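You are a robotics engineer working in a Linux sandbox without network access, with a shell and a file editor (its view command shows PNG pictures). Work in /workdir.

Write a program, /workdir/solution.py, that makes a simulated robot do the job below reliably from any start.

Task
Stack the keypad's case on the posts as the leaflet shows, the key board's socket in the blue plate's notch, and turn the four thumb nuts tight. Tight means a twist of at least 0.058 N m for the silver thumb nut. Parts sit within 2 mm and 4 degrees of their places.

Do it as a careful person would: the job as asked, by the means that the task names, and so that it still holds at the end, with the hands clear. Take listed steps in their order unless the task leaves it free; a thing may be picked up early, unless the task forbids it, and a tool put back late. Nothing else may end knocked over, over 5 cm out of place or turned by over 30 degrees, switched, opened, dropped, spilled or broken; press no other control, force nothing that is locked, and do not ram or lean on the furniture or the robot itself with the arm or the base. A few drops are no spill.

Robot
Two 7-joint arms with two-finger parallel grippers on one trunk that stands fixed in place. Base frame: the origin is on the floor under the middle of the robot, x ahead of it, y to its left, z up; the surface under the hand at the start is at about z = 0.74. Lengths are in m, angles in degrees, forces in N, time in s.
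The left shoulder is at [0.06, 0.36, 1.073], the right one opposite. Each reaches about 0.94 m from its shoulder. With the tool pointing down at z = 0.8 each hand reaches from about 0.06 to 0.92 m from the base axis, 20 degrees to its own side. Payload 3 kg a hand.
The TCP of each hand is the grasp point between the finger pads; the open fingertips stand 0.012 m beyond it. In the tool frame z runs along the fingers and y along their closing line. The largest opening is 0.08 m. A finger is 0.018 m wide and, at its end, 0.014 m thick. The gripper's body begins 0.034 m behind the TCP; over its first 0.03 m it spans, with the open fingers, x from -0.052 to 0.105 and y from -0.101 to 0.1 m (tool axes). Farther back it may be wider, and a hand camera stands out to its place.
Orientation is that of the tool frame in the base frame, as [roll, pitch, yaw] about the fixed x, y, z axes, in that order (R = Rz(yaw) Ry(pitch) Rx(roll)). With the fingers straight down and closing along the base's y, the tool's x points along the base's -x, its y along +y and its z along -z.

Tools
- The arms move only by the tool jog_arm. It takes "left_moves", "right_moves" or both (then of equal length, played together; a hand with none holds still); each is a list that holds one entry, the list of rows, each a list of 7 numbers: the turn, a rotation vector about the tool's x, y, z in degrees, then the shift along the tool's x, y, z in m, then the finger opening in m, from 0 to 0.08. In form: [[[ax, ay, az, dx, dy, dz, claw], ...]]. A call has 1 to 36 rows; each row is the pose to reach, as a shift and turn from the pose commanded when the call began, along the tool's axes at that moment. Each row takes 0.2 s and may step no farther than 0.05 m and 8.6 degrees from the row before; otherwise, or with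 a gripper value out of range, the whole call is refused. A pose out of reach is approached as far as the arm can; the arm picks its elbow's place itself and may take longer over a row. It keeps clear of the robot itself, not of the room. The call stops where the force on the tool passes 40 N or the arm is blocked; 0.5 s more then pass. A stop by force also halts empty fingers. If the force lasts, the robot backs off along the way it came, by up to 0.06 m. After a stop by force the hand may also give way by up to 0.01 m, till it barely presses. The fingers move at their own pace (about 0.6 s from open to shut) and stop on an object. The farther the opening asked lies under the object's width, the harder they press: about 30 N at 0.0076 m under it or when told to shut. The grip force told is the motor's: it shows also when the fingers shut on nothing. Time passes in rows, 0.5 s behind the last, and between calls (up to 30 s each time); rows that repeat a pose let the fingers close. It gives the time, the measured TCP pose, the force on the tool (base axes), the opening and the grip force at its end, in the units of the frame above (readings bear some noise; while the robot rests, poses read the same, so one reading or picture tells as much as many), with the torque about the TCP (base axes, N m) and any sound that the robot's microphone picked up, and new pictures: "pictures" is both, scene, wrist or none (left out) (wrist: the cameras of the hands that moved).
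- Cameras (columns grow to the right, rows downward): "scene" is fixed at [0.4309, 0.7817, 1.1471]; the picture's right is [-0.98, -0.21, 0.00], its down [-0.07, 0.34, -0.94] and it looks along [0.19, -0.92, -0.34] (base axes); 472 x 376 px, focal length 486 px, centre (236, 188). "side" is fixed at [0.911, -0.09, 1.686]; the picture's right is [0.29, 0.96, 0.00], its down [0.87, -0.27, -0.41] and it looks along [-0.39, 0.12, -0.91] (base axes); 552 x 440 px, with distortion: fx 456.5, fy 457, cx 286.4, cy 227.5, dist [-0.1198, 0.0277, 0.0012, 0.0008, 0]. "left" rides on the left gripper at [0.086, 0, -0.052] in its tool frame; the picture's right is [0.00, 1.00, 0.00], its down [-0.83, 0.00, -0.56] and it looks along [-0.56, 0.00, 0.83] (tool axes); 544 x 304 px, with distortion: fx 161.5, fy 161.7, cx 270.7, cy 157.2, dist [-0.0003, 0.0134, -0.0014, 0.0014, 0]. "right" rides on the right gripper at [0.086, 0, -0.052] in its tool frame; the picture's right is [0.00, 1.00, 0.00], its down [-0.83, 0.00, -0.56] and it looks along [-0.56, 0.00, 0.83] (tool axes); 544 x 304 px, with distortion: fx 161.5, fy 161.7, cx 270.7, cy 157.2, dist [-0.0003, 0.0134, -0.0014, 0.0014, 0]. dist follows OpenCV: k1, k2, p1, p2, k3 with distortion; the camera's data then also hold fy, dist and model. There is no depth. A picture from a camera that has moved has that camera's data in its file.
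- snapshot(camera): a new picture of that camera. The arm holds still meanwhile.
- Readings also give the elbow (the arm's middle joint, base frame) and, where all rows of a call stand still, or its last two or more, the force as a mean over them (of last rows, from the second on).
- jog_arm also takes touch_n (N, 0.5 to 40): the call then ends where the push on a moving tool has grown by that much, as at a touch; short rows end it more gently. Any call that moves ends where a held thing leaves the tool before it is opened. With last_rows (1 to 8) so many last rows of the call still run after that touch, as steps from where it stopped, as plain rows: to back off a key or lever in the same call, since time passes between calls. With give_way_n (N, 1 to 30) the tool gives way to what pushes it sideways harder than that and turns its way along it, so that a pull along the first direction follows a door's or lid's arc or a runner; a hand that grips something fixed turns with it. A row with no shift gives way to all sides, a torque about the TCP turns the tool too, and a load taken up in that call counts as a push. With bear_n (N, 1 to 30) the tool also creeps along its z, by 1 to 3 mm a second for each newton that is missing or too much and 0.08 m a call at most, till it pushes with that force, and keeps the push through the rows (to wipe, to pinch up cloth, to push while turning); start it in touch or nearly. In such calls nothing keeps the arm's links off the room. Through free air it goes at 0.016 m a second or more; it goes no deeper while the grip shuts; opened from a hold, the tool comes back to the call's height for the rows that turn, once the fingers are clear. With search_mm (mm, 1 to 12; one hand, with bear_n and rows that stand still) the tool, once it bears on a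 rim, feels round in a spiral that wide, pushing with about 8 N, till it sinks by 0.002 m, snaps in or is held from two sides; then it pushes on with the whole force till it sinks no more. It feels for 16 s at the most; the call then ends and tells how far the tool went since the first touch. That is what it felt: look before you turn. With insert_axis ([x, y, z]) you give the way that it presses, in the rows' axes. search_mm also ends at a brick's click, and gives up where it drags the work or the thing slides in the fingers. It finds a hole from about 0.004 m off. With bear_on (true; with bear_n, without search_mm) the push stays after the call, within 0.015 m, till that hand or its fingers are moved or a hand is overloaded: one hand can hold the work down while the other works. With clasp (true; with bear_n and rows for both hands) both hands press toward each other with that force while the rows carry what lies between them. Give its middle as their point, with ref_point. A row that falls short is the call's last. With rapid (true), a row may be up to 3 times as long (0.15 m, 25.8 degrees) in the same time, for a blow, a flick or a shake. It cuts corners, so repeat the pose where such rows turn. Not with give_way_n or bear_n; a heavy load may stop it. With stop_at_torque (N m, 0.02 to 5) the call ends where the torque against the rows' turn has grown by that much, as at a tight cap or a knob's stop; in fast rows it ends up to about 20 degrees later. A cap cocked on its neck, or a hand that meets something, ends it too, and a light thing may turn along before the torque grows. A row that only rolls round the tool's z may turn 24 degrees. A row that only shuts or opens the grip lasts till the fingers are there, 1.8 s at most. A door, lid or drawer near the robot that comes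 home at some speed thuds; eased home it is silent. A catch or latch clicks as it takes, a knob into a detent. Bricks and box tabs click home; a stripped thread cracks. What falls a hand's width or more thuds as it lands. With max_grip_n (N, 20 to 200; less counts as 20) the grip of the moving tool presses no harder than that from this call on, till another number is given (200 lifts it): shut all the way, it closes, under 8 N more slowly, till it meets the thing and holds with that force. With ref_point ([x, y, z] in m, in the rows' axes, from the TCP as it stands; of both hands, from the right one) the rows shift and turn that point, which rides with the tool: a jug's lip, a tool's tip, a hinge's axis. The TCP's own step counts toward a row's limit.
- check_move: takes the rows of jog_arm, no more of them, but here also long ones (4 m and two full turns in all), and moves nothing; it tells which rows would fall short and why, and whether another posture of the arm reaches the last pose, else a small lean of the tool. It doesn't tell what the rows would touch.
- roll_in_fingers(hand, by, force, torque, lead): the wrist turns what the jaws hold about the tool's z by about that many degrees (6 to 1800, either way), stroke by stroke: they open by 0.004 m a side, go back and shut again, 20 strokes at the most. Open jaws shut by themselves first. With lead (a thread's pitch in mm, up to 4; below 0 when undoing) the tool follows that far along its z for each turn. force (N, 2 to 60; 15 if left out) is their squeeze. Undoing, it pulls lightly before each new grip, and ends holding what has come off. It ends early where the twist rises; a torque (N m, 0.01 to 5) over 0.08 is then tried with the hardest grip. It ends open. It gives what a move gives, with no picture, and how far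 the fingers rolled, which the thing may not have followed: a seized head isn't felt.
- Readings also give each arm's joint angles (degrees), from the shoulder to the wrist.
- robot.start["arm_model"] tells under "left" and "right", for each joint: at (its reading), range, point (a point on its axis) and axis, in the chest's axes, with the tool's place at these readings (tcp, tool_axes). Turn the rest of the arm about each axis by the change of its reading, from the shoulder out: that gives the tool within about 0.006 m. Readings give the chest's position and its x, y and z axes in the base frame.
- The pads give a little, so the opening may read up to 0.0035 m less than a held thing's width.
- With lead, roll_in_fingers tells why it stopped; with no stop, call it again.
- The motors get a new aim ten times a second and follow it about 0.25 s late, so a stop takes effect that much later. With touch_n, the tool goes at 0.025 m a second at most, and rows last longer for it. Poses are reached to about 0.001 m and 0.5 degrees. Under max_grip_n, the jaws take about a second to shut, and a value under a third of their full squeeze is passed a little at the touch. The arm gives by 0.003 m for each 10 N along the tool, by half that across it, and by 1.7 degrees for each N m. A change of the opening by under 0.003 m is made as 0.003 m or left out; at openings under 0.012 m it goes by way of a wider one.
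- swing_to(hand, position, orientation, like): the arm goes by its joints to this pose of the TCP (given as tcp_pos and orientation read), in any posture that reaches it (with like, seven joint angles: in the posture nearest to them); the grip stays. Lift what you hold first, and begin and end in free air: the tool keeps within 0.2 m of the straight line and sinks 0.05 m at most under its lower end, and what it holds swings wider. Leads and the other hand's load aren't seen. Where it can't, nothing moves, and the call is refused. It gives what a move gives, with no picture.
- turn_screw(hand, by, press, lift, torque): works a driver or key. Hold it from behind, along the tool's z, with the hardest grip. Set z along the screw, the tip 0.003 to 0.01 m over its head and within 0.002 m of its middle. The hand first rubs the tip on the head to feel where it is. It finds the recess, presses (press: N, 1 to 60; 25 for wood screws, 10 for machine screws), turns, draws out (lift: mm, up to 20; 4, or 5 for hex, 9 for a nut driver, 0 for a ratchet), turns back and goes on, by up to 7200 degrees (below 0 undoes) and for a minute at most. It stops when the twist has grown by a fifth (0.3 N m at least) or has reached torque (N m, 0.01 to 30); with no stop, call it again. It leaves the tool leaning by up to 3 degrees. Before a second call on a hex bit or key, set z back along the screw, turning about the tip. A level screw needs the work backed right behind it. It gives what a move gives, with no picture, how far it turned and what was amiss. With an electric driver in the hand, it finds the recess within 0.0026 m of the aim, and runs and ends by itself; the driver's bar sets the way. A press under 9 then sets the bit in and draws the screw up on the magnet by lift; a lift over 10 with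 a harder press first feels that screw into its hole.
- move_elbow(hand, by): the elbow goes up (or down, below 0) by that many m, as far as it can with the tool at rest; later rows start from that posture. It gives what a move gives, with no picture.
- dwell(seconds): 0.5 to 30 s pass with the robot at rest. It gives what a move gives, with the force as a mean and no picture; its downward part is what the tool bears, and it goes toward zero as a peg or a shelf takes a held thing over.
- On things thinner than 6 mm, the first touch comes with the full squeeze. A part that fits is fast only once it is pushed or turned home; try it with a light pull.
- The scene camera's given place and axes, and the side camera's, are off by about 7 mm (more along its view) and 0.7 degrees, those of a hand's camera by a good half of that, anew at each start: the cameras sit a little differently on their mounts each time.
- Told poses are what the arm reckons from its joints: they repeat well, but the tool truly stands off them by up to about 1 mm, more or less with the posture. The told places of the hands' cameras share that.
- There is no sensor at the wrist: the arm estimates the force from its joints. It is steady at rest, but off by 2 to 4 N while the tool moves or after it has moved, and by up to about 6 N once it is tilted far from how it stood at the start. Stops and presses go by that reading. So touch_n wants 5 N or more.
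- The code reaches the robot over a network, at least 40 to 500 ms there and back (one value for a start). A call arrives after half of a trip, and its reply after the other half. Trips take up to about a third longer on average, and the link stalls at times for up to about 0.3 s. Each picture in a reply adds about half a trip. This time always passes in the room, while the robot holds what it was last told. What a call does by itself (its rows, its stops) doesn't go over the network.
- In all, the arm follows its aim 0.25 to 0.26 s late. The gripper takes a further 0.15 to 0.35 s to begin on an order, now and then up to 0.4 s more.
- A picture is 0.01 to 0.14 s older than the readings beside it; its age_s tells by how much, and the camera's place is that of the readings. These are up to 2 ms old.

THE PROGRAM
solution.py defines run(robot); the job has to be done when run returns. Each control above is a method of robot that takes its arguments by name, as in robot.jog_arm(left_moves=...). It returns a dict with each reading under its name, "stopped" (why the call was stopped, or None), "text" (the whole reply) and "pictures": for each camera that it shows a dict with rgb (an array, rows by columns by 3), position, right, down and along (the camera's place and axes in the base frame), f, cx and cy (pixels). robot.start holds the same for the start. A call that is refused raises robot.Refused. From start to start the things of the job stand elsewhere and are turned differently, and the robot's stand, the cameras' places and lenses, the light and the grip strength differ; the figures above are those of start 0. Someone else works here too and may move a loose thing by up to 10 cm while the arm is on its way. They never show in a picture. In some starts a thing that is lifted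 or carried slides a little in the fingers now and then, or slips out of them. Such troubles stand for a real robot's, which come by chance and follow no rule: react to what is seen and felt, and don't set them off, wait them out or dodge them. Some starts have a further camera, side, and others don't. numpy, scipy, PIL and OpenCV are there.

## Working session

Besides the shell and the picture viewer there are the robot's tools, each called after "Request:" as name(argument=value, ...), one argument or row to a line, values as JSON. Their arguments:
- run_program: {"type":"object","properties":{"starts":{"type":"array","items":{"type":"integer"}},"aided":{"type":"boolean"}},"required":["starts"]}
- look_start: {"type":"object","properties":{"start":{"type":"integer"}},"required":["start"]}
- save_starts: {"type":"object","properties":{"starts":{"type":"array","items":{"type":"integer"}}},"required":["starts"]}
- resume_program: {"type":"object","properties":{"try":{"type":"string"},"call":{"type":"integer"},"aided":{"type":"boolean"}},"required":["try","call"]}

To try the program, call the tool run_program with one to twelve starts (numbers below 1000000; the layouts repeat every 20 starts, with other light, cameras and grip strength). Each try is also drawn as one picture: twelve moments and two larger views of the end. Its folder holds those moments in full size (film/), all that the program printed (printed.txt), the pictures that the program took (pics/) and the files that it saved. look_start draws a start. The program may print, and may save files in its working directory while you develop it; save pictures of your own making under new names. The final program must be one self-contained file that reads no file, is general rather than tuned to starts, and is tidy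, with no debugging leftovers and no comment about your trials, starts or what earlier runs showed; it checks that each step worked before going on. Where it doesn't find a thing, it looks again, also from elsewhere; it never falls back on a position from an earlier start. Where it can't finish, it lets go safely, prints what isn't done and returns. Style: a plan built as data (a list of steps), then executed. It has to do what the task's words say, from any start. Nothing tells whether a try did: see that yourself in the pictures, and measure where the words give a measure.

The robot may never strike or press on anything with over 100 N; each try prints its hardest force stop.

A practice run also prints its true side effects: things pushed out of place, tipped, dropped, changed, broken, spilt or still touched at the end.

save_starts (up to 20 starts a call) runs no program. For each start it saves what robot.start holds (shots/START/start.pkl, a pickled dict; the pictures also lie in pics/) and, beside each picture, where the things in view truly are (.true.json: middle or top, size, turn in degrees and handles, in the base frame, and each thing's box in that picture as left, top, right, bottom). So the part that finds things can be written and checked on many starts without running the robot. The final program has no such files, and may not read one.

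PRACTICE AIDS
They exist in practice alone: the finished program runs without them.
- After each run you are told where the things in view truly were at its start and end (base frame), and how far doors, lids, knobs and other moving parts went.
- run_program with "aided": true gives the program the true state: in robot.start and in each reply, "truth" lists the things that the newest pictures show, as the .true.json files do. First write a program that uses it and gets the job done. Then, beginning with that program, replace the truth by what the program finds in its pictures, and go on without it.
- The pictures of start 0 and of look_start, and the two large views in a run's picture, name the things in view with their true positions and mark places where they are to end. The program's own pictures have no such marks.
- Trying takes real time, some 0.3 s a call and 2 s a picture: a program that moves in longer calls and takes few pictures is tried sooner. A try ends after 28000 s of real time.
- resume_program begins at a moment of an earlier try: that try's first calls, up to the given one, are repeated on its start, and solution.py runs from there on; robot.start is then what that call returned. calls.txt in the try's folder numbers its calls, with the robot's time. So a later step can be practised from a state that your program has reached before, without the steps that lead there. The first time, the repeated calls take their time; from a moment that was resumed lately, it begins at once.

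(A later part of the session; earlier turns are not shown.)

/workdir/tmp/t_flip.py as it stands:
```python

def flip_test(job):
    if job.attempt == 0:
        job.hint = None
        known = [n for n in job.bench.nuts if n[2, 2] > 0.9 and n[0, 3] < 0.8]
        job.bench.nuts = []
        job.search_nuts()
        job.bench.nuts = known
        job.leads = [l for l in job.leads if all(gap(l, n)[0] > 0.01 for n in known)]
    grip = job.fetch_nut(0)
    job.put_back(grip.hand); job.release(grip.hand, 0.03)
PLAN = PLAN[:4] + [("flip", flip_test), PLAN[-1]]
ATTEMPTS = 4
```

```bash
cd /workdir; ls; ls runs | tail -20; wc -l src/*.py tmp/debug.py tmp/t_flip.py; grep -v "\] fit " runs/016_start45/log.txt | cut -c1-220 | head -80
```

```text
pics
runs
shots
solution.py
src
start0
tmp
010_start28
010_start29
010_start30
010_start32
010_start34
010_start37
010_start38
010_start39
011_start39
012_start13
013_start39
014_start39
015_start23
015_start26
015_start30
015_start39
016_start41
016_start43
016_start45
016_start50
   95 src/a_base.py
  211 src/b_vision.py
  174 src/c_parts.py
  114 src/d_nuts.py
   86 src/e_hand.py
  107 src/f_bench.py
   93 src/g_grips.py
  407 src/h_job.py
  149 src/i_nuts.py
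   27 src/z_plan.py
   72 tmp/debug.py
   13 tmp/t_flip.py
 1548 total
[24s cpu9 v2] touch left 755.9 expected 756.0
[27s cpu9 v2] touch left 756.2 expected 756.0
[30s cpu9 v2] touch left 756.2 expected 756.0
[48s cpu10 v7] calibrate left [ 3.6   0.01 -9.61] [-0.38 -0.05 -0.19]
[71s cpu10 v9] touch right 755.9 expected 756.2
[73s cpu10 v9] touch right 755.9 expected 756.2
[76s cpu10 v9] touch right 756.1 expected 756.2
[94s cpu11 v14] calibrate right [-4.13  0.57 -4.34] [-0.15  0.25  0.07]
[129s cpu12 v24] recognise purple plate [717.98 180.94 757.42] yaw -0.5 tilt 0.7 true [718. 181. 758.] 0.0 0
[129s cpu12 v24] recognise blue plate [ 802.08 -280.53  756.4 ] yaw 0.6 tilt 0.9 true [ 802. -281.  758.] 0.0 0
[129s cpu12 v24] recognise teal plate [ 634.43 -280.84  756.  ] yaw 1.0 tilt 1.2 true [ 634. -281.  758.] 0.0 0
[129s cpu12 v24] recognise green plate [801.08 180.54 757.57] yaw -0.8 tilt 0.7 true [802. 181. 758.] 0.0 0
[129s cpu13 v24] recognise yellow plate [ 801.05 -138.52  757.31] yaw 0.3 tilt 0.8 true [ 802. -139.  758.] 0.0 0
[129s cpu13 v24] recognise orange plate [634.22 181.11 756.93] yaw -0.7 tilt 1.1 true [634. 181. 758.] 0.0 0
[129s cpu13 v24] recognise red plate [ 718.41 -281.01  756.45] yaw 0.4 tilt 0.3 true [ 718. -281.  758.] 0.0 0
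[129s cpu22 v24] recognise key board [767.37  81.97 755.56] yaw 89.1 tilt 5.0 true [767.  82. 766.] 269.0 5
[129s cpu24 v24] recognise foam pad [633.46  54.01 757.37] yaw 0.0 tilt 1.1 true [634.  54. 758.] 0.0 0
[129s cpu31 v24] spot_nuts 0.74 [682.  71. 759.] t0 | 0.60 [680.  30. 759.] t0 | 0.61 [592. -51. 749.] t0 | 0.56 [579.  -1. 744.] t180 | 0.15 [ 907. -254.  749.] t51 | 0.15 [ 909. -135.  748.] t51
[232s cpu62 v40] spot_nuts 0.71 [681.  30. 759.] t0 | 0.63 [682.  71. 759.] t0 | 0.53 [579.  -1. 744.] t180 | 0.43 [592. -52. 748.] t0 | 0.15 [ 611. -331.  758.] t51 | 0.07 [ 905. -127.  750.] t51
[278s cpu63 v44] nut_near 0.55 [579.74  -1.37 744.35] tilt 180 az 0 true t180 err [-0.26 -0.37  0.55]
[292s cpu69 v44] pick thumb nut right width 14.9 at [579.74  -1.37 744.35] yaw 180.0 tilt 180.0 pinch [ -0.   -0.  -12.5] yaw 180 lean [-0. -0.] goal [ 673.82 -190.4   754.65] yaw 90.0 tilt 180.0
[319s cpu70 v48] nut_near 0.67 [ 674.07 -190.65  754.35] tilt 180 az 0 true t180 err [ 0.07 -0.65  0.55]
[337s cpu76 v48] pick thumb nut right width 15.1 at [ 674.07 -190.65  754.35] yaw 180.0 tilt 180.0 pinch [  0.    0.  -12.5] yaw 0 lean [0. 0.] goal [ 673.82 -190.4   754.65] yaw -90.0 tilt 180.0
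[363s cpu78 v52] nut_near 0.67 [ 673.82 -190.15  754.35] tilt 180 az 0 true t180 err [-0.18 -0.15  0.55]
[380s cpu84 v52] pick thumb nut right width 14.9 at [ 673.82 -190.15  754.35] yaw 180.0 tilt 180.0 pinch [  0.    0.  -12.5] yaw 0 lean [0. 0.] goal [ 673.82 -190.4   754.65] yaw -90.0 tilt 180.0
[406s cpu85 v56] nut_near 0.69 [ 673.32 -190.4   754.35] tilt 180 az 0 true t180 err [-0.68 -0.4   0.55]
[423s cpu90 v56] pick thumb nut right width 15.1 at [ 673.32 -190.4   754.35] yaw 180.0 tilt 180.0 pinch [  0.    0.  -12.5] yaw 0 lean [-0.  0.] goal [ 673.82 -190.4   754.65] yaw -90.0 tilt 180.0
[449s cpu91 v60] nut_near 0.68 [ 673.32 -190.15  754.35] tilt 180 az 0 true t180 err [ 0.32 -0.15  0.55]
[466s cpu97 v60] pick thumb nut right width 14.9 at [ 673.32 -190.15  754.35] yaw 180.0 tilt 180.0 pinch [  0.    0.  -12.5] yaw -0 lean [ 0. -0.] goal [ 673.82 -190.4   754.65] yaw -90.0 tilt 180.0
[492s cpu98 v64] nut_near 0.68 [ 674.07 -190.4   754.35] tilt 180 az 0 true t180 err [ 0.07 -0.4   0.55]
[510s cpu104 v64] pick thumb nut right width 14.9 at [ 674.07 -190.4   754.35] yaw 180.0 tilt 180.0 pinch [  0.    0.  -12.5] yaw 0 lean [0. 0.] goal [ 673.82 -190.4   754.65] yaw -90.0 tilt 180.0
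Trouble, trying to flip: the thumb nut does not come to stand on its collar
[538s cpu106 v68] nut_near 0.67 [ 673.57 -190.9   754.35] tilt 180 az 0 true t180 err [-0.43  0.1   0.55]
[555s cpu112 v68] pick thumb nut right width 14.9 at [ 673.57 -190.9   754.35] yaw 180.0 tilt 180.0 pinch [  0.    0.  -12.5] yaw 0 lean [-0. -0.] goal [ 673.82 -190.4   754.65] yaw -90.0 tilt 180.0
[581s cpu113 v72] nut_near 0.68 [ 673.82 -190.4   754.35] tilt 180 az 0 true t180 err [-0.18 -0.4   0.55]
[599s cpu119 v72] pick thumb nut right width 15.1 at [ 673.82 -190.4   754.35] yaw 180.0 tilt 180.0 pinch [  0.    0.  -12.5] yaw 0 lean [ 0. -0.] goal [ 673.82 -190.4   754.65] yaw -90.0 tilt 180.0
[625s cpu120 v76] nut_near 0.67 [ 673.57 -191.4   754.35] tilt 180 az 0 true t180 err [-0.43 -0.4   0.55]
[643s cpu127 v76] pick thumb nut right width 15.1 at [ 673.57 -191.4   754.35] yaw 180.0 tilt 180.0 pinch [  0.    0.  -12.5] yaw -0 lean [-0. -0.] goal [ 673.82 -190.4   754.65] yaw -90.0 tilt 180.0
[669s cpu128 v80] nut_near 0.68 [ 674.32 -190.65  754.35] tilt 180 az 0 true t180 err [ 0.32 -0.65  0.55]
[686s cpu134 v80] pick thumb nut right width 15.1 at [ 674.32 -190.65  754.35] yaw 180.0 tilt 180.0 pinch [  0.    0.  -12.5] yaw 0 lean [-0. -0.] goal [ 673.82 -190.4   754.65] yaw -90.0 tilt 180.0
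[712s cpu135 v84] nut_near 0.69 [ 673.82 -190.15  754.35] tilt 180 az 0 true t180 err [-0.18 -0.15  0.55]
[730s cpu140 v84] pick thumb nut right width 14.9 at [ 673.82 -190.15  754.35] yaw 180.0 tilt 180.0 pinch [  0.    0.  -12.5] yaw 0 lean [-0. -0.] goal [ 673.82 -190.4   754.65] yaw -90.0 tilt 180.0
[755s cpu141 v88] nut_near 0.67 [ 673.57 -190.9   754.35] tilt 180 az 0 true t180 err [-0.43 -0.9   0.55]
[773s cpu147 v88] pick thumb nut right width 14.9 at [ 673.57 -190.9   754.35] yaw 180.0 tilt 180.0 pinch [  0.    0.  -12.5] yaw -0 lean [ 0. -0.] goal [ 673.82 -190.4   754.65] yaw -90.0 tilt 180.0
Trouble, trying to flip: the thumb nut does not come to stand on its collar
[800s cpu148 v92] nut_near 0.67 [ 673.32 -190.9   754.35] tilt 180 az 0 true t180 err [-0.68  0.1   0.55]
[815s cpu154 v92] pick thumb nut right width 14.9 at [ 673.32 -190.9   754.35] yaw 180.0 tilt 180.0 pinch [ -0.   -0.  -12.5] yaw 60 lean [-0. -0.] goal [ 673.82 -190.4   754.65] yaw -150.0 tilt 180.0
[840s cpu155 v96] nut_near 0.66 [ 674.07 -190.4   754.35] tilt 180 az 0 true t180 err [ 0.07 -0.4   0.55]
[854s cpu161 v96] pick thumb nut right width 15.4 at [ 674.07 -190.4   754.35] yaw 180.0 tilt 180.0 pinch [  0.3    1.71 -12.38] yaw 100 lean [-8. -1.] goal [ 673.82 -190.4   754.65] yaw 170.0 tilt 180.0
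[878s cpu162 v100] nut_near 0.65 [ 674.07 -189.9   754.35] tilt 180 az 0 true t180 err [0.07 0.1  0.55]
[892s cpu168 v100] pick thumb nut right width 15.1 at [ 674.07 -189.9   754.35] yaw 180.0 tilt 180.0 pinch [ -0.   -0.  -12.5] yaw 100 lean [-0.  0.] goal [ 673.82 -190.4   754.65] yaw 170.0 tilt 180.0
[915s cpu170 v104] nut_near 0.67 [ 673.82 -190.15  754.35] tilt 180 az 0 true t180 err [-0.18 -0.15  0.55]
[930s cpu176 v104] pick thumb nut right width 15.4 at [ 673.82 -190.15  754.35] yaw 180.0 tilt 180.0 pinch [ -0.   -0.  -12.5] yaw 80 lean [0. 0.] goal [ 673.82 -190.4   754.65] yaw -170.0 tilt 180.0
[954s cpu177 v108] nut_near 0.68 [ 674.07 -190.4   754.35] tilt 180 az 0 true t180 err [ 0.07 -0.4   0.55]
[968s cpu183 v108] pick thumb nut right width 15.1 at [ 674.07 -190.4   754.35] yaw 180.0 tilt 180.0 pinch [ -0.   -0.  -12.5] yaw 160 lean [-0.  0.] goal [ 673.82 -190.4   754.65] yaw 110.0 tilt 180.0
[993s cpu185 v112] nut_near 0.68 [ 673.32 -191.15  754.35] tilt 180 az 0 true t180 err [ 0.32 -0.15  0.55]
[1008s cpu191 v112] pick thumb nut right width 15.1 at [ 673.32 -191.15  754.35] yaw 180.0 tilt 180.0 pinch [ -0.   -0.  -12.5] yaw 80 lean [-0.  0.] goal [ 673.82 -190.4   754.65] yaw -170.0 tilt 180.0
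Trouble, trying to flip: the thumb nut does not come to stand on its collar
[1033s cpu192 v116] nut_near 0.69 [ 674.07 -190.65  754.35] tilt 180 az 0 true t180 err [ 0.07 -0.65  0.55]
[1046s cpu197 v116] pick thumb nut right width 15.1 at [ 674.07 -190.65  754.35] yaw 180.0 tilt 180.0 pinch [ -0.   -0.  -12.5] yaw 120 lean [-0. -0.] goal [ 673.82 -190.4   754.65] yaw 150.0 tilt 180.0
[1070s cpu198 v120] nut_near 0.66 [ 673.82 -190.15  754.35] tilt 180 az 0 true t180 err [-0.18 -0.15  0.55]
[1088s cpu204 v120] pick thumb nut right width 15.1 at [ 673.82 -190.15  754.35] yaw 180.0 tilt 180.0 pinch [ -0.    0.  -12.5] yaw -20 lean [0. 0.] goal [ 673.82 -190.4   754.65] yaw -70.0 tilt 180.0
[1115s cpu206 v124] nut_near 0.67 [ 673.82 -190.65  754.35] tilt 180 az 0 true t180 err [-0.18 -0.65  0.55]
[1128s cpu211 v124] pick thumb nut right width 15.1 at [ 673.82 -190.65  754.35] yaw 180.0 tilt 180.0 pinch [ -0.   -0.  -12.5] yaw 120 lean [-0. -0.] goal [ 673.82 -190.4   754.65] yaw 150.0 tilt 180.0
[1153s cpu212 v128] nut_near 0.68 [ 673.57 -190.4   754.35] tilt 180 az 0 true t180 err [-0.43 -0.4   0.55]
[1171s cpu218 v128] pick thumb nut right width 15.1 at [ 673.57 -190.4   754.35] yaw 180.0 tilt 180.0 pinch [ -0.    0.  -12.5] yaw -20 lean [0. 0.] goal [ 673.82 -190.4   754.65] yaw -70.0 tilt 180.0
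[1197s cpu219 v132] nut_near 0.68 [ 673.57 -190.65  754.35] tilt 180 az 0 true t180 err [-0.43 -0.65  0.55]
[1210s cpu224 v132] pick thumb nut right width 15.1 at [ 673.57 -190.65  754.35] yaw 180.0 tilt 180.0 pinch [ -0.   -0.  -12.5] yaw 120 lean [0. 0.] goal [ 673.82 -190.4   754.65] yaw 150.0 tilt 180.0
[1235s cpu226 v136] nut_near 0.67 [ 673.57 -190.15  754.35] tilt 180 az 0 true t180 err [-0.43 -0.15  0.55]
[1248s cpu231 v136] pick thumb nut right width 15.1 at [ 673.57 -190.15  754.35] yaw 180.0 tilt 180.0 pinch [ -0.   -0.  -12.5] yaw 80 lean [-0. -0.] goal [ 673.82 -190.4   754.65] yaw -170.0 tilt 180.0
Trouble, trying to flip: the thumb nut does not come to stand on its collar
Not done: flip
```

```bash
cd /workdir; cat src/a_base.py src/e_hand.py src/f_bench.py src/g_grips.py
```

```text
from itertools import product

import cv2
import numpy as np
from scipy.spatial.transform import Rotation

MM = 0.001
UP = np.array([0.0, 0.0, 1.0])


class Trouble(Exception):
    """A step did not work; the message says what was seen or felt."""


# ---------------------------------------------------------------- poses (4 x 4 matrices)

def pose(position=(0, 0, 0), rotation=np.eye(3)):
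    matrix = np.eye(4)
    matrix[:3, :3], matrix[:3, 3] = rotation, position
    return matrix


def shift(x=0.0, y=0.0, z=0.0):
    return pose((x, y, z))


def turn(axis, degrees):
    return pose(rotation=Rotation.from_euler(axis, degrees, degrees=True).as_matrix())


def twist(six):
    """A shift in m followed by a rotation vector in radians, as a pose."""
    return pose(six[:3], cv2.Rodrigues(np.asarray(six[3:6], float))[0])


def inverse(matrix):
    back = matrix[:3, :3].T
    return pose(-back @ matrix[:3, 3], back)


def apply(matrix, points):
    return np.asarray(points) @ matrix[:3, :3].T + matrix[:3, 3]


def moved(matrix, position):
    return pose(position, matrix[:3, :3])


def raised(matrix, height):
    return shift(z=height) @ matrix


def unit(vectors):
    return vectors / (np.linalg.norm(vectors, axis=-1, keepdims=True) + 1e-12)


def wrap(degrees):
    return (degrees + 180) % 360 - 180


def heading(vector):
    return np.degrees(np.arctan2(vector[1], vector[0]))


def angle(a, b):
    return np.degrees(np.arccos(np.clip(unit(a) @ unit(b), -1, 1)))


def rotation_vector(matrix):
    return Rotation.from_matrix(matrix[:3, :3]).as_rotvec(degrees=True)


def between(a, b, share):
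    step = inverse(a) @ b
    return a @ twist(share * np.r_[step[:3, 3], np.radians(rotation_vector(step))])


def gap(a, b):
    """Distance in m and angle in degrees between two poses."""
    return np.linalg.norm(a[:3, 3] - b[:3, 3]), np.linalg.norm(rotation_vector(inverse(a) @ b))


DOWN = turn("y", 180)


def tool_pose(position, yaw=0.0, pitch=0.0):
    """Fingers down; at yaw 0 the camera looks along +x, and a positive pitch raises the camera."""
    return pose(position) @ turn("z", yaw) @ turn("y", pitch) @ DOWN


def yaw_and_lean(tool):
    """Splits a tool pose into its turn about the vertical and the lean that is left."""
    quaternion = Rotation.from_matrix((tool @ DOWN)[:3, :3]).as_quat()
    yaw = np.degrees(2 * np.arctan2(quaternion[2], quaternion[3]))
    return yaw, rotation_vector(tool @ DOWN @ turn("z", -yaw))


# ---------------------------------------------------------------- one arm

class Hand:
    """An arm with its gripper and camera. aim is the pose last commanded, tool the one last measured."""

    def __init__(self, robot, name):
        self.robot, self.name, self.side = robot, name, 1 if name == "left" else -1
        start = robot.start
        self.shoulder = np.array(start["chest position"]) + np.array(start["arm_model"][name]["point"][1]) @ start["chest axes"]
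        self.rest = tool_pose((0.42, 0.48 * self.side, 1.0), -90 * self.side)
        self.read(start)
        self.aim, self.claw, self.mount = self.tool, 0.08, CAMERA_MOUNT
        self.load = self.held = self.taken_from = None

    def read(self, reply):
        rotation = Rotation.from_euler("xyz", reply[self.name + "_orientation"], degrees=True).as_matrix()
        self.tool = pose(reply[self.name + "_tcp_pos"], rotation)
        self.width = reply[self.name + "_width"]
        self.wrist = reply[self.name + "_joint angles"][6]
        self.force = np.array(reply[self.name + "_contact_force"])
        return reply["stopped"]

    def middle_yaw(self, tool):
        """The yaw at which the wrist is in the middle of its range."""
        return heading(tool[:3, 3] - self.shoulder) - 57 * self.side

    def strain(self, tool):
        """Zero for a pose in easy reach, growing toward the limits of arm and wrist, infinite beyond them."""
        axis = tool[:3, 2]
        to_shoulder = self.shoulder - tool[:3, 3] + 0.207 * axis
        stretch = np.hypot(np.linalg.norm(np.cross(to_shoulder, axis)) - 0.088, to_shoulder @ axis)
        winding = abs(wrap(yaw_and_lean(tool)[0] - self.middle_yaw(tool)))
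        if not 0.2 < stretch < 0.709 or winding > 138:
            return np.inf
        return max(0, stretch - 0.66) / 0.015 + max(0, winding - 90) / 20 + stretch

    def line(self, start, goal, step):
        """Poses along a straight line; the hand turns the way that the wrist's range allows."""
        (yaw0, lean0), (yaw1, lean1) = yaw_and_lean(start), yaw_and_lean(goal)
        a, b = start[:3, 3], goal[:3, 3]
        yaw0, yaw1 = (self.middle_yaw(p) + wrap(yaw - self.middle_yaw(p)) for p, yaw in ((start, yaw0), (goal, yaw1)))
        count = int(max(np.linalg.norm(b - a) / step, (abs(yaw1 - yaw0) + np.linalg.norm(lean1 - lean0)) / 7.5)) + 1
        return [twist(np.r_[a + t * (b - a), np.radians(lean0 + t * (lean1 - lean0))]) @ turn("z", yaw0 + t * (yaw1 - yaw0)) @ DOWN
                for t in np.arange(1, count + 1) / count]

    def play(self, poses, **options):
        """Runs the poses and tells why they were stopped, if they were."""
        for first in range(0, len(poses), 22):
            chunk = poses[first:first + 22]
            steps = [inverse(self.aim) @ p for p in chunk]
            rows = [[*map(float, rotation_vector(s)), *map(float, s[:3, 3]), float(self.claw)] for s in steps]
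            stopped = self.read(self.robot.jog_arm(**{self.name + "_moves": [rows]}, **options))
            off = gap(chunk[-1], self.tool)[0]
            self.aim = between(chunk[-1], self.tool, 1 if stopped or off > 3 * MM else 0.7 if off > 1.2 * MM else 0.25)
            if stopped:
                return stopped
        return None

    def follow(self, poses):
        """A move through free air, which has to arrive."""
        stopped = self.play(poses + poses[-1:])
        distance, degrees = gap(poses[-1], self.tool)
        if stopped or distance > 5 * MM or degrees > 3:
            raise Trouble(f"the {self.name} hand did not arrive: {stopped or f'{distance / MM:.0f} mm and {degrees:.0f} degrees off'}")

    def go(self, goal, step=0.03):
        self.follow(self.line(self.aim, goal, step))

    def feel(self, goal, force=9, step=4 * MM):
        """Moves slowly, ending at a touch; tells how far from the goal the hand has ended."""
        self.play(self.line(self.aim, goal, step), touch_n=force)
        return gap(goal, self.tool)[0]

    def grip(self, opening):
        """Sets the fingers and waits for them; tells the opening reached."""
        self.claw = float(np.clip(opening, 0, 0.08))
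        self.play([self.aim] * 4)
        return self.width

    def holds(self):
        return self.width > max(self.claw, 2 * MM) + 0.4 * MM

    def look(self):
        return View(self.robot.snapshot(camera=self.name)["pictures"][self.name], self)


# ---------------------------------------------------------------- what stands on the table

# The rails, pegs and nest bars that are built onto the kit's board, in mm from its middle.
PLATE_RESTS = [(x, y) for x in (-84, 0, 84) for y in (-231, 231)] + [(84, -89), (84, 89)]
PAD_REST = (-84, 104)
FIXTURES = ([box((x - 14, x + 14), (y + end - 3.5, y + end + 3.5), (0, 7)) for x, y in PLATE_RESTS for end in (-44, 44)]
            + [box((-93.5, -74.5), (PAD_REST[1] + end - 3.5, PAD_REST[1] + end + 3.5), (0, 7)) for end in (-23, 23)]
            + [box((-86, -82), (y - 2, y + 2), (0, 8)) for y in (16, -32, -80, -128)]
            + [box((side * 27.5, side * 33), (-49, 49), (0, 4)) for side in (1, -1)]
            + [box((-20, 20), (side * 56.5, side * 62), (0, 4)) for side in (1, -1)])


class Bench:
    """The kit as last seen. frame lies in the middle of the nest on the board's top, with x pointing back."""

    BOARD = box((-115, 115), (-290, 290), (-10, 0))
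    FINGER_SPAN = box((-11, 11), (-64, 64), (-46, 12))
    WRIST = box((-60, 60), (-60, 60), (-330, -100))

    def __init__(self, frame):
        self.frame, self.places, self.nuts = frame, {}, []

    def forget_nut(self, point):
        self.nuts = [nut for nut in self.nuts if np.linalg.norm((nut[:3, 3] - point)[:2]) > 13 * MM]

    def on_board(self, points, margin=0.0):
        return np.all(abs(apply(inverse(self.frame), points)[..., :2]) < self.BOARD[1][:2] + margin, axis=-1)

    def in_range(self, points):
        """Where a loose thing of the kit can lie."""
        local = apply(inverse(self.frame), points)
        return (local[..., 0] > -0.28) & (local[..., 0] < 0.19) & (abs(local[..., 1]) < 0.40)

    def solids(self, without=None):
        """All (pose, box) pairs but those of one part or nut."""
        return ([(self.frame, b) for b in FIXTURES]
                + [(place, b) for part, place in self.places.items() if part is not without for b in part.boxes]
                + [(nut, b) for nut in self.nuts if nut is not without for b in Nut.boxes])

    def obstacles(self, without=None):
        rim = apply(self.frame, polygon(rectangle(230, 580), 0, spacing=4)[:, 0])
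        return np.concatenate([rim] + [apply(frame, box_points(*b)) for frame, b in self.solids(without)])

    def rests(self, part):
        """The poses on the board's rails in which the part could be laid down clear of everything else."""
        rests = [self.frame @ shift(x * MM, y * MM, RAIL_TOP) for x, y in ([PAD_REST] if part is FOAM else PLATE_RESTS)]
        obstacles = self.obstacles(part)
        return [rest for rest in rests if self.clearance(raised(rest, 2 * MM), part.boxes, obstacles) > 1 * MM]

    def bare_spots(self, nut):
        """The three points of open board nearest to a nut, on which it can be set down."""
        spots, obstacles = apply(self.frame, np.array(list(product((-45, 42), (-231, -140, 140, 231), [0]))) * MM), self.obstacles(nut)
        spots = [spot for spot in spots if np.linalg.norm(obstacles - spot, axis=1).min() > 25 * MM]
        return sorted(spots, key=lambda spot: np.linalg.norm(spot - nut[:3, 3]))[:3]

    def clearance(self, frame, boxes, obstacles):
        """The least distance of boxes, which stand in a frame, from the table, the board and the obstacle points."""
        corners = apply(frame, np.concatenate([box_points(*b, spacing=0.03) for b in boxes]))
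        least = np.min(corners[:, 2] - self.frame[2, 3] + BOARD_THICKNESS * ~self.on_board(corners, 1 * MM))
        near = np.all((obstacles > corners.min(axis=0) - 0.02) & (obstacles < corners.max(axis=0) + 0.02), axis=1)
        return min(least, np.min(box_distance(apply(inverse(frame), obstacles[near]), boxes), initial=0.02))

    def leaflet_gap(self, tool):
        """The hand's distance from the leaflet, taken to stand close behind the board."""
        face = self.frame @ shift(0.14, 0, -BOARD_THICKNESS) @ turn("y", 27)
        corners = np.concatenate([box_points(*b, spacing=1) for b in HAND_BOXES + [self.WRIST]])
        return -apply(inverse(face) @ tool, corners)[:, 0].max()

    def room(self, hand, tool, obstacles):
        """The clearance of a hand, at any opening of its fingers, and of what it carries."""
        room = min(self.clearance(tool, [self.FINGER_SPAN] + HAND_BOXES, obstacles), self.leaflet_gap(tool) + 8 * MM)
        return min(room, self.clearance(tool @ hand.held, hand.load.boxes, obstacles)) if hand.load else room

    def lifted_clear(self, hand, tool, obstacles):
        """The pose, raised until the hand is clear."""
        for _ in range(25):
            if self.room(hand, tool, obstacles) > 11 * MM:
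                break
            tool = raised(tool, 6 * MM)
        return tool

    def route(self, hand, goal):
        """From a clear pose across and down to the goal, straight if that is clear and else as low as is."""
        obstacles, step = self.obstacles(), 0.028 if hand.load else 0.04
        start, end = hand.aim, self.lifted_clear(hand, goal, obstacles)
        for height in np.arange(0, 0.25, 0.012) + min(start[2, 3], end[2, 3]):
            rise, fall = (raised(p, max(0.0, height - p[2, 3])) for p in (start, end))
            if all(self.room(hand, p, obstacles) > 9 * MM for p in hand.line(rise, fall, 0.012)):
                break
        poses = []
        for a, b in ((start, rise), (rise, fall), (fall, goal)):
            if max(gap(a, b)) > 1e-4:
                poses += poses[-1:] + hand.line(a, b, step)
        return poses or [goal]

    def viewpoint(self, hand, target, yaw, pitch, distance):
        """A clear pose in reach, as near as can be to the one asked, with the fingers pointing at the target; or None."""
        obstacles = self.obstacles()
        changes = sorted(product((0, 20, -20, 45, -45, 90, -90), range(-50, 31, 10), (0, 0.02, 0.05, 0.08)),
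                         key=lambda c: abs(c[0]) / 20 + abs(c[1]) / 10 + c[2] / 0.015)
        for turned, pitched, farther in changes:
            tool = tool_pose(target, yaw + turned, pitch + pitched) @ shift(z=-distance - farther)
            if hand.strain(tool) < 4.5 and self.room(hand, tool, obstacles) > 11 * MM:
                return tool
        return None


# ---------------------------------------------------------------- choosing grips

class Grip:
    """A way to hold a thing: pinch is the tool's pose in the thing's frame, width what lies between the fingers.
    Once it is chosen, it also names the hand and the goal: the pose in which the thing is to be let go."""

    def __init__(self, cost, pinch, width, squeeze=8 * MM):
        self.cost, self.pinch, self.width = cost, pinch, width
        self.wide, self.tight, self.loose = width + 11 * MM, width - squeeze, width + 6 * MM
        self.hand = self.goal = None

    def reach_below(self, place):
        """How far the fingertips reach below the origin of the thing, when it stands in the given pose."""
        tips = np.array(list(product((-9 * MM, 9 * MM), (-self.loose / 2 - 14 * MM, self.loose / 2 + 14 * MM), [12 * MM])))
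        return place[2, 3] - apply(place @ self.pinch, tips)[:, 2].min()

    def above(self, seat, part):
        """The pose in which a part is let go over its seat: the fingertips stay above the layers under and round it."""
        return raised(seat, max(self.reach_below(seat), 0) + (3.9 if part is FOAM else 0.8) * MM)


def flat_grips(part):
    """Plates and the pad are held across their width, the key board by its keys."""
    if part is KEY_BOARD:
        depths = [(-7, 0), (-9, 1), (-12, 3)]
        ways = [(yaw, 56, (0,), depths) for yaw in (0, 180)] + [(yaw, 18, (0, -6, 6), depths) for yaw in (90, -90)]
    elif part is FOAM:
        ways = [(yaw, 27, (0, -8, 8, -16, 16), [(1.8, 0), (-0.6, 3)]) for yaw in (90, -90)]
    else:
        slides = [s for s in (0, 9, 18, 27, 36) if (s > 15 or part is not BLUE) and (s < 10 or part is not BRASS)]
        depths = [(-0.7, 0), (-4.3, 1)] if part is BRASS else [(3, 0), (1.5, 0.7), (-0.5, 3)]
        ways = [(yaw, 54, slides + [-s for s in slides if s], depths) for yaw in (90, -90)]
    for yaw, width, slides, depths in ways:
        for slide, pitch, roll, (depth, cost) in product(slides, range(-40, 41, 8), (0, -3, 3), depths):
            height = 12 * np.cos(np.radians(pitch)) - depth - width / 2 * np.sin(np.radians(abs(roll)))
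            pinch = tool_pose((0, slide * MM, height * MM), yaw, pitch) @ turn("x", roll)
            yield Grip(cost + abs(slide) / 12 + abs(pitch) / 7 + abs(roll) / 2, pinch, width * MM, (4 if part is FOAM else 8) * MM)


def nut_grips(place, pitches, pitch_cost):
    """A nut is held across its head with the very tips, so that they stay clear of what it rests on."""
    axis = place[:3, 2]
    yaws = range(0, 360, 20) if abs(axis[2]) > 0.9 else heading(axis) + np.array([0, 180])
    flank = np.linspace(-Nut.TOP, Nut.TOP, 18)[:, None] * UP
    for yaw, pitch, aside, beyond in product(yaws, pitches, (0, -3, 3), (0.5, -1.5)):
        pinch = inverse(place) @ tool_pose(place[:3, 3], yaw, pitch) @ shift(aside * MM, 0, -(12 + beyond) * MM)
        held = apply(inverse(pinch), flank)
        share = np.mean((held[:, 2] < 12 * MM) & (abs(held[:, 0]) < 8 * MM))
        if share > 0.36:
            yield Grip(pitch_cost * abs(pitch) + abs(aside) / 3 + 3 * abs(share - 0.5), pinch, 2 * Nut.RADIUS)


def righting_goals(grip, hand, spots, tilt_now):
    """Poses for setting a nut down nearer to upright: from its head onto its side, from there onto its collar."""
    options = []
    for pitch in range(-32, 49, 8):
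        place = tool_pose((0, 0, 0), 0, pitch) @ inverse(grip.pinch)
        tilt = angle(place[:3, 2], UP)
        height = Nut.resting(tilt, 0)[2, 3]
        drop = max(0.3 * MM, grip.reach_below(place) + 1 * MM - height)
        cost = tilt / 5 if tilt < 20 else 6 + abs(tilt - 90) / 8 if 75 < tilt < 112 else 14 if abs(tilt - tilt_now) < 6 else np.inf
        options.append((cost + drop / MM + abs(pitch) / 50, moved(place, (height + drop) * UP)))
    return [(cost + rank / 2, pose(spot) @ turn("z", yaw * hand.side) @ place)
            for cost, place in sorted(options, key=lambda option: option[0])[:2] if cost < np.inf
            for rank, spot in enumerate(spots) for yaw in (-90, -45)]


def choose_grip(bench, hands, grips, place, goals, without, luck=0.0):
    """The grip that is easiest and clearest both where the thing lies and at one of its goals; None if there is none.
    goals(grip, hand) lists costs and poses. Luck adds chance to the costs, so that another attempt takes another grip."""
    obstacles, chance = bench.obstacles(without), np.random.default_rng()

    def tightness(tool, openings, heights):
        room = min(bench.clearance(raised(tool, height), finger_boxes(opening) + HAND_BOXES, obstacles)
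                   for opening in openings for height in heights)
        overlap = max(0.0, -bench.leaflet_gap(tool))
        return np.inf if room < 0.2 * MM or overlap > 25 * MM else (1.5 * max(0.0, 2.5 * MM - room) + 0.45 * overlap) / MM

    options = [(grip.cost + hand.strain(place @ grip.pinch) + luck * chance.random(), grip, hand) for grip in grips for hand in hands]
    best, least = None, np.inf
    for cost, grip, hand in sorted(options, key=lambda option: option[0]):
        if cost >= least:
            break
        ends = sorted(((more + hand.strain(goal @ grip.pinch), goal) for more, goal in goals(grip, hand)), key=lambda end: end[0])
        if ends and cost + ends[0][0] < least:
            cost += tightness(place @ grip.pinch, (grip.wide, grip.width + 2 * MM), (0, 8 * MM))
        for more, goal in ends[:6]:
            if cost + more < least and (total := cost + more + tightness(goal @ grip.pinch, (grip.loose,), (0,))) < least:
                best, least = grip, total
                grip.hand, grip.goal = hand, goal
    return best
```

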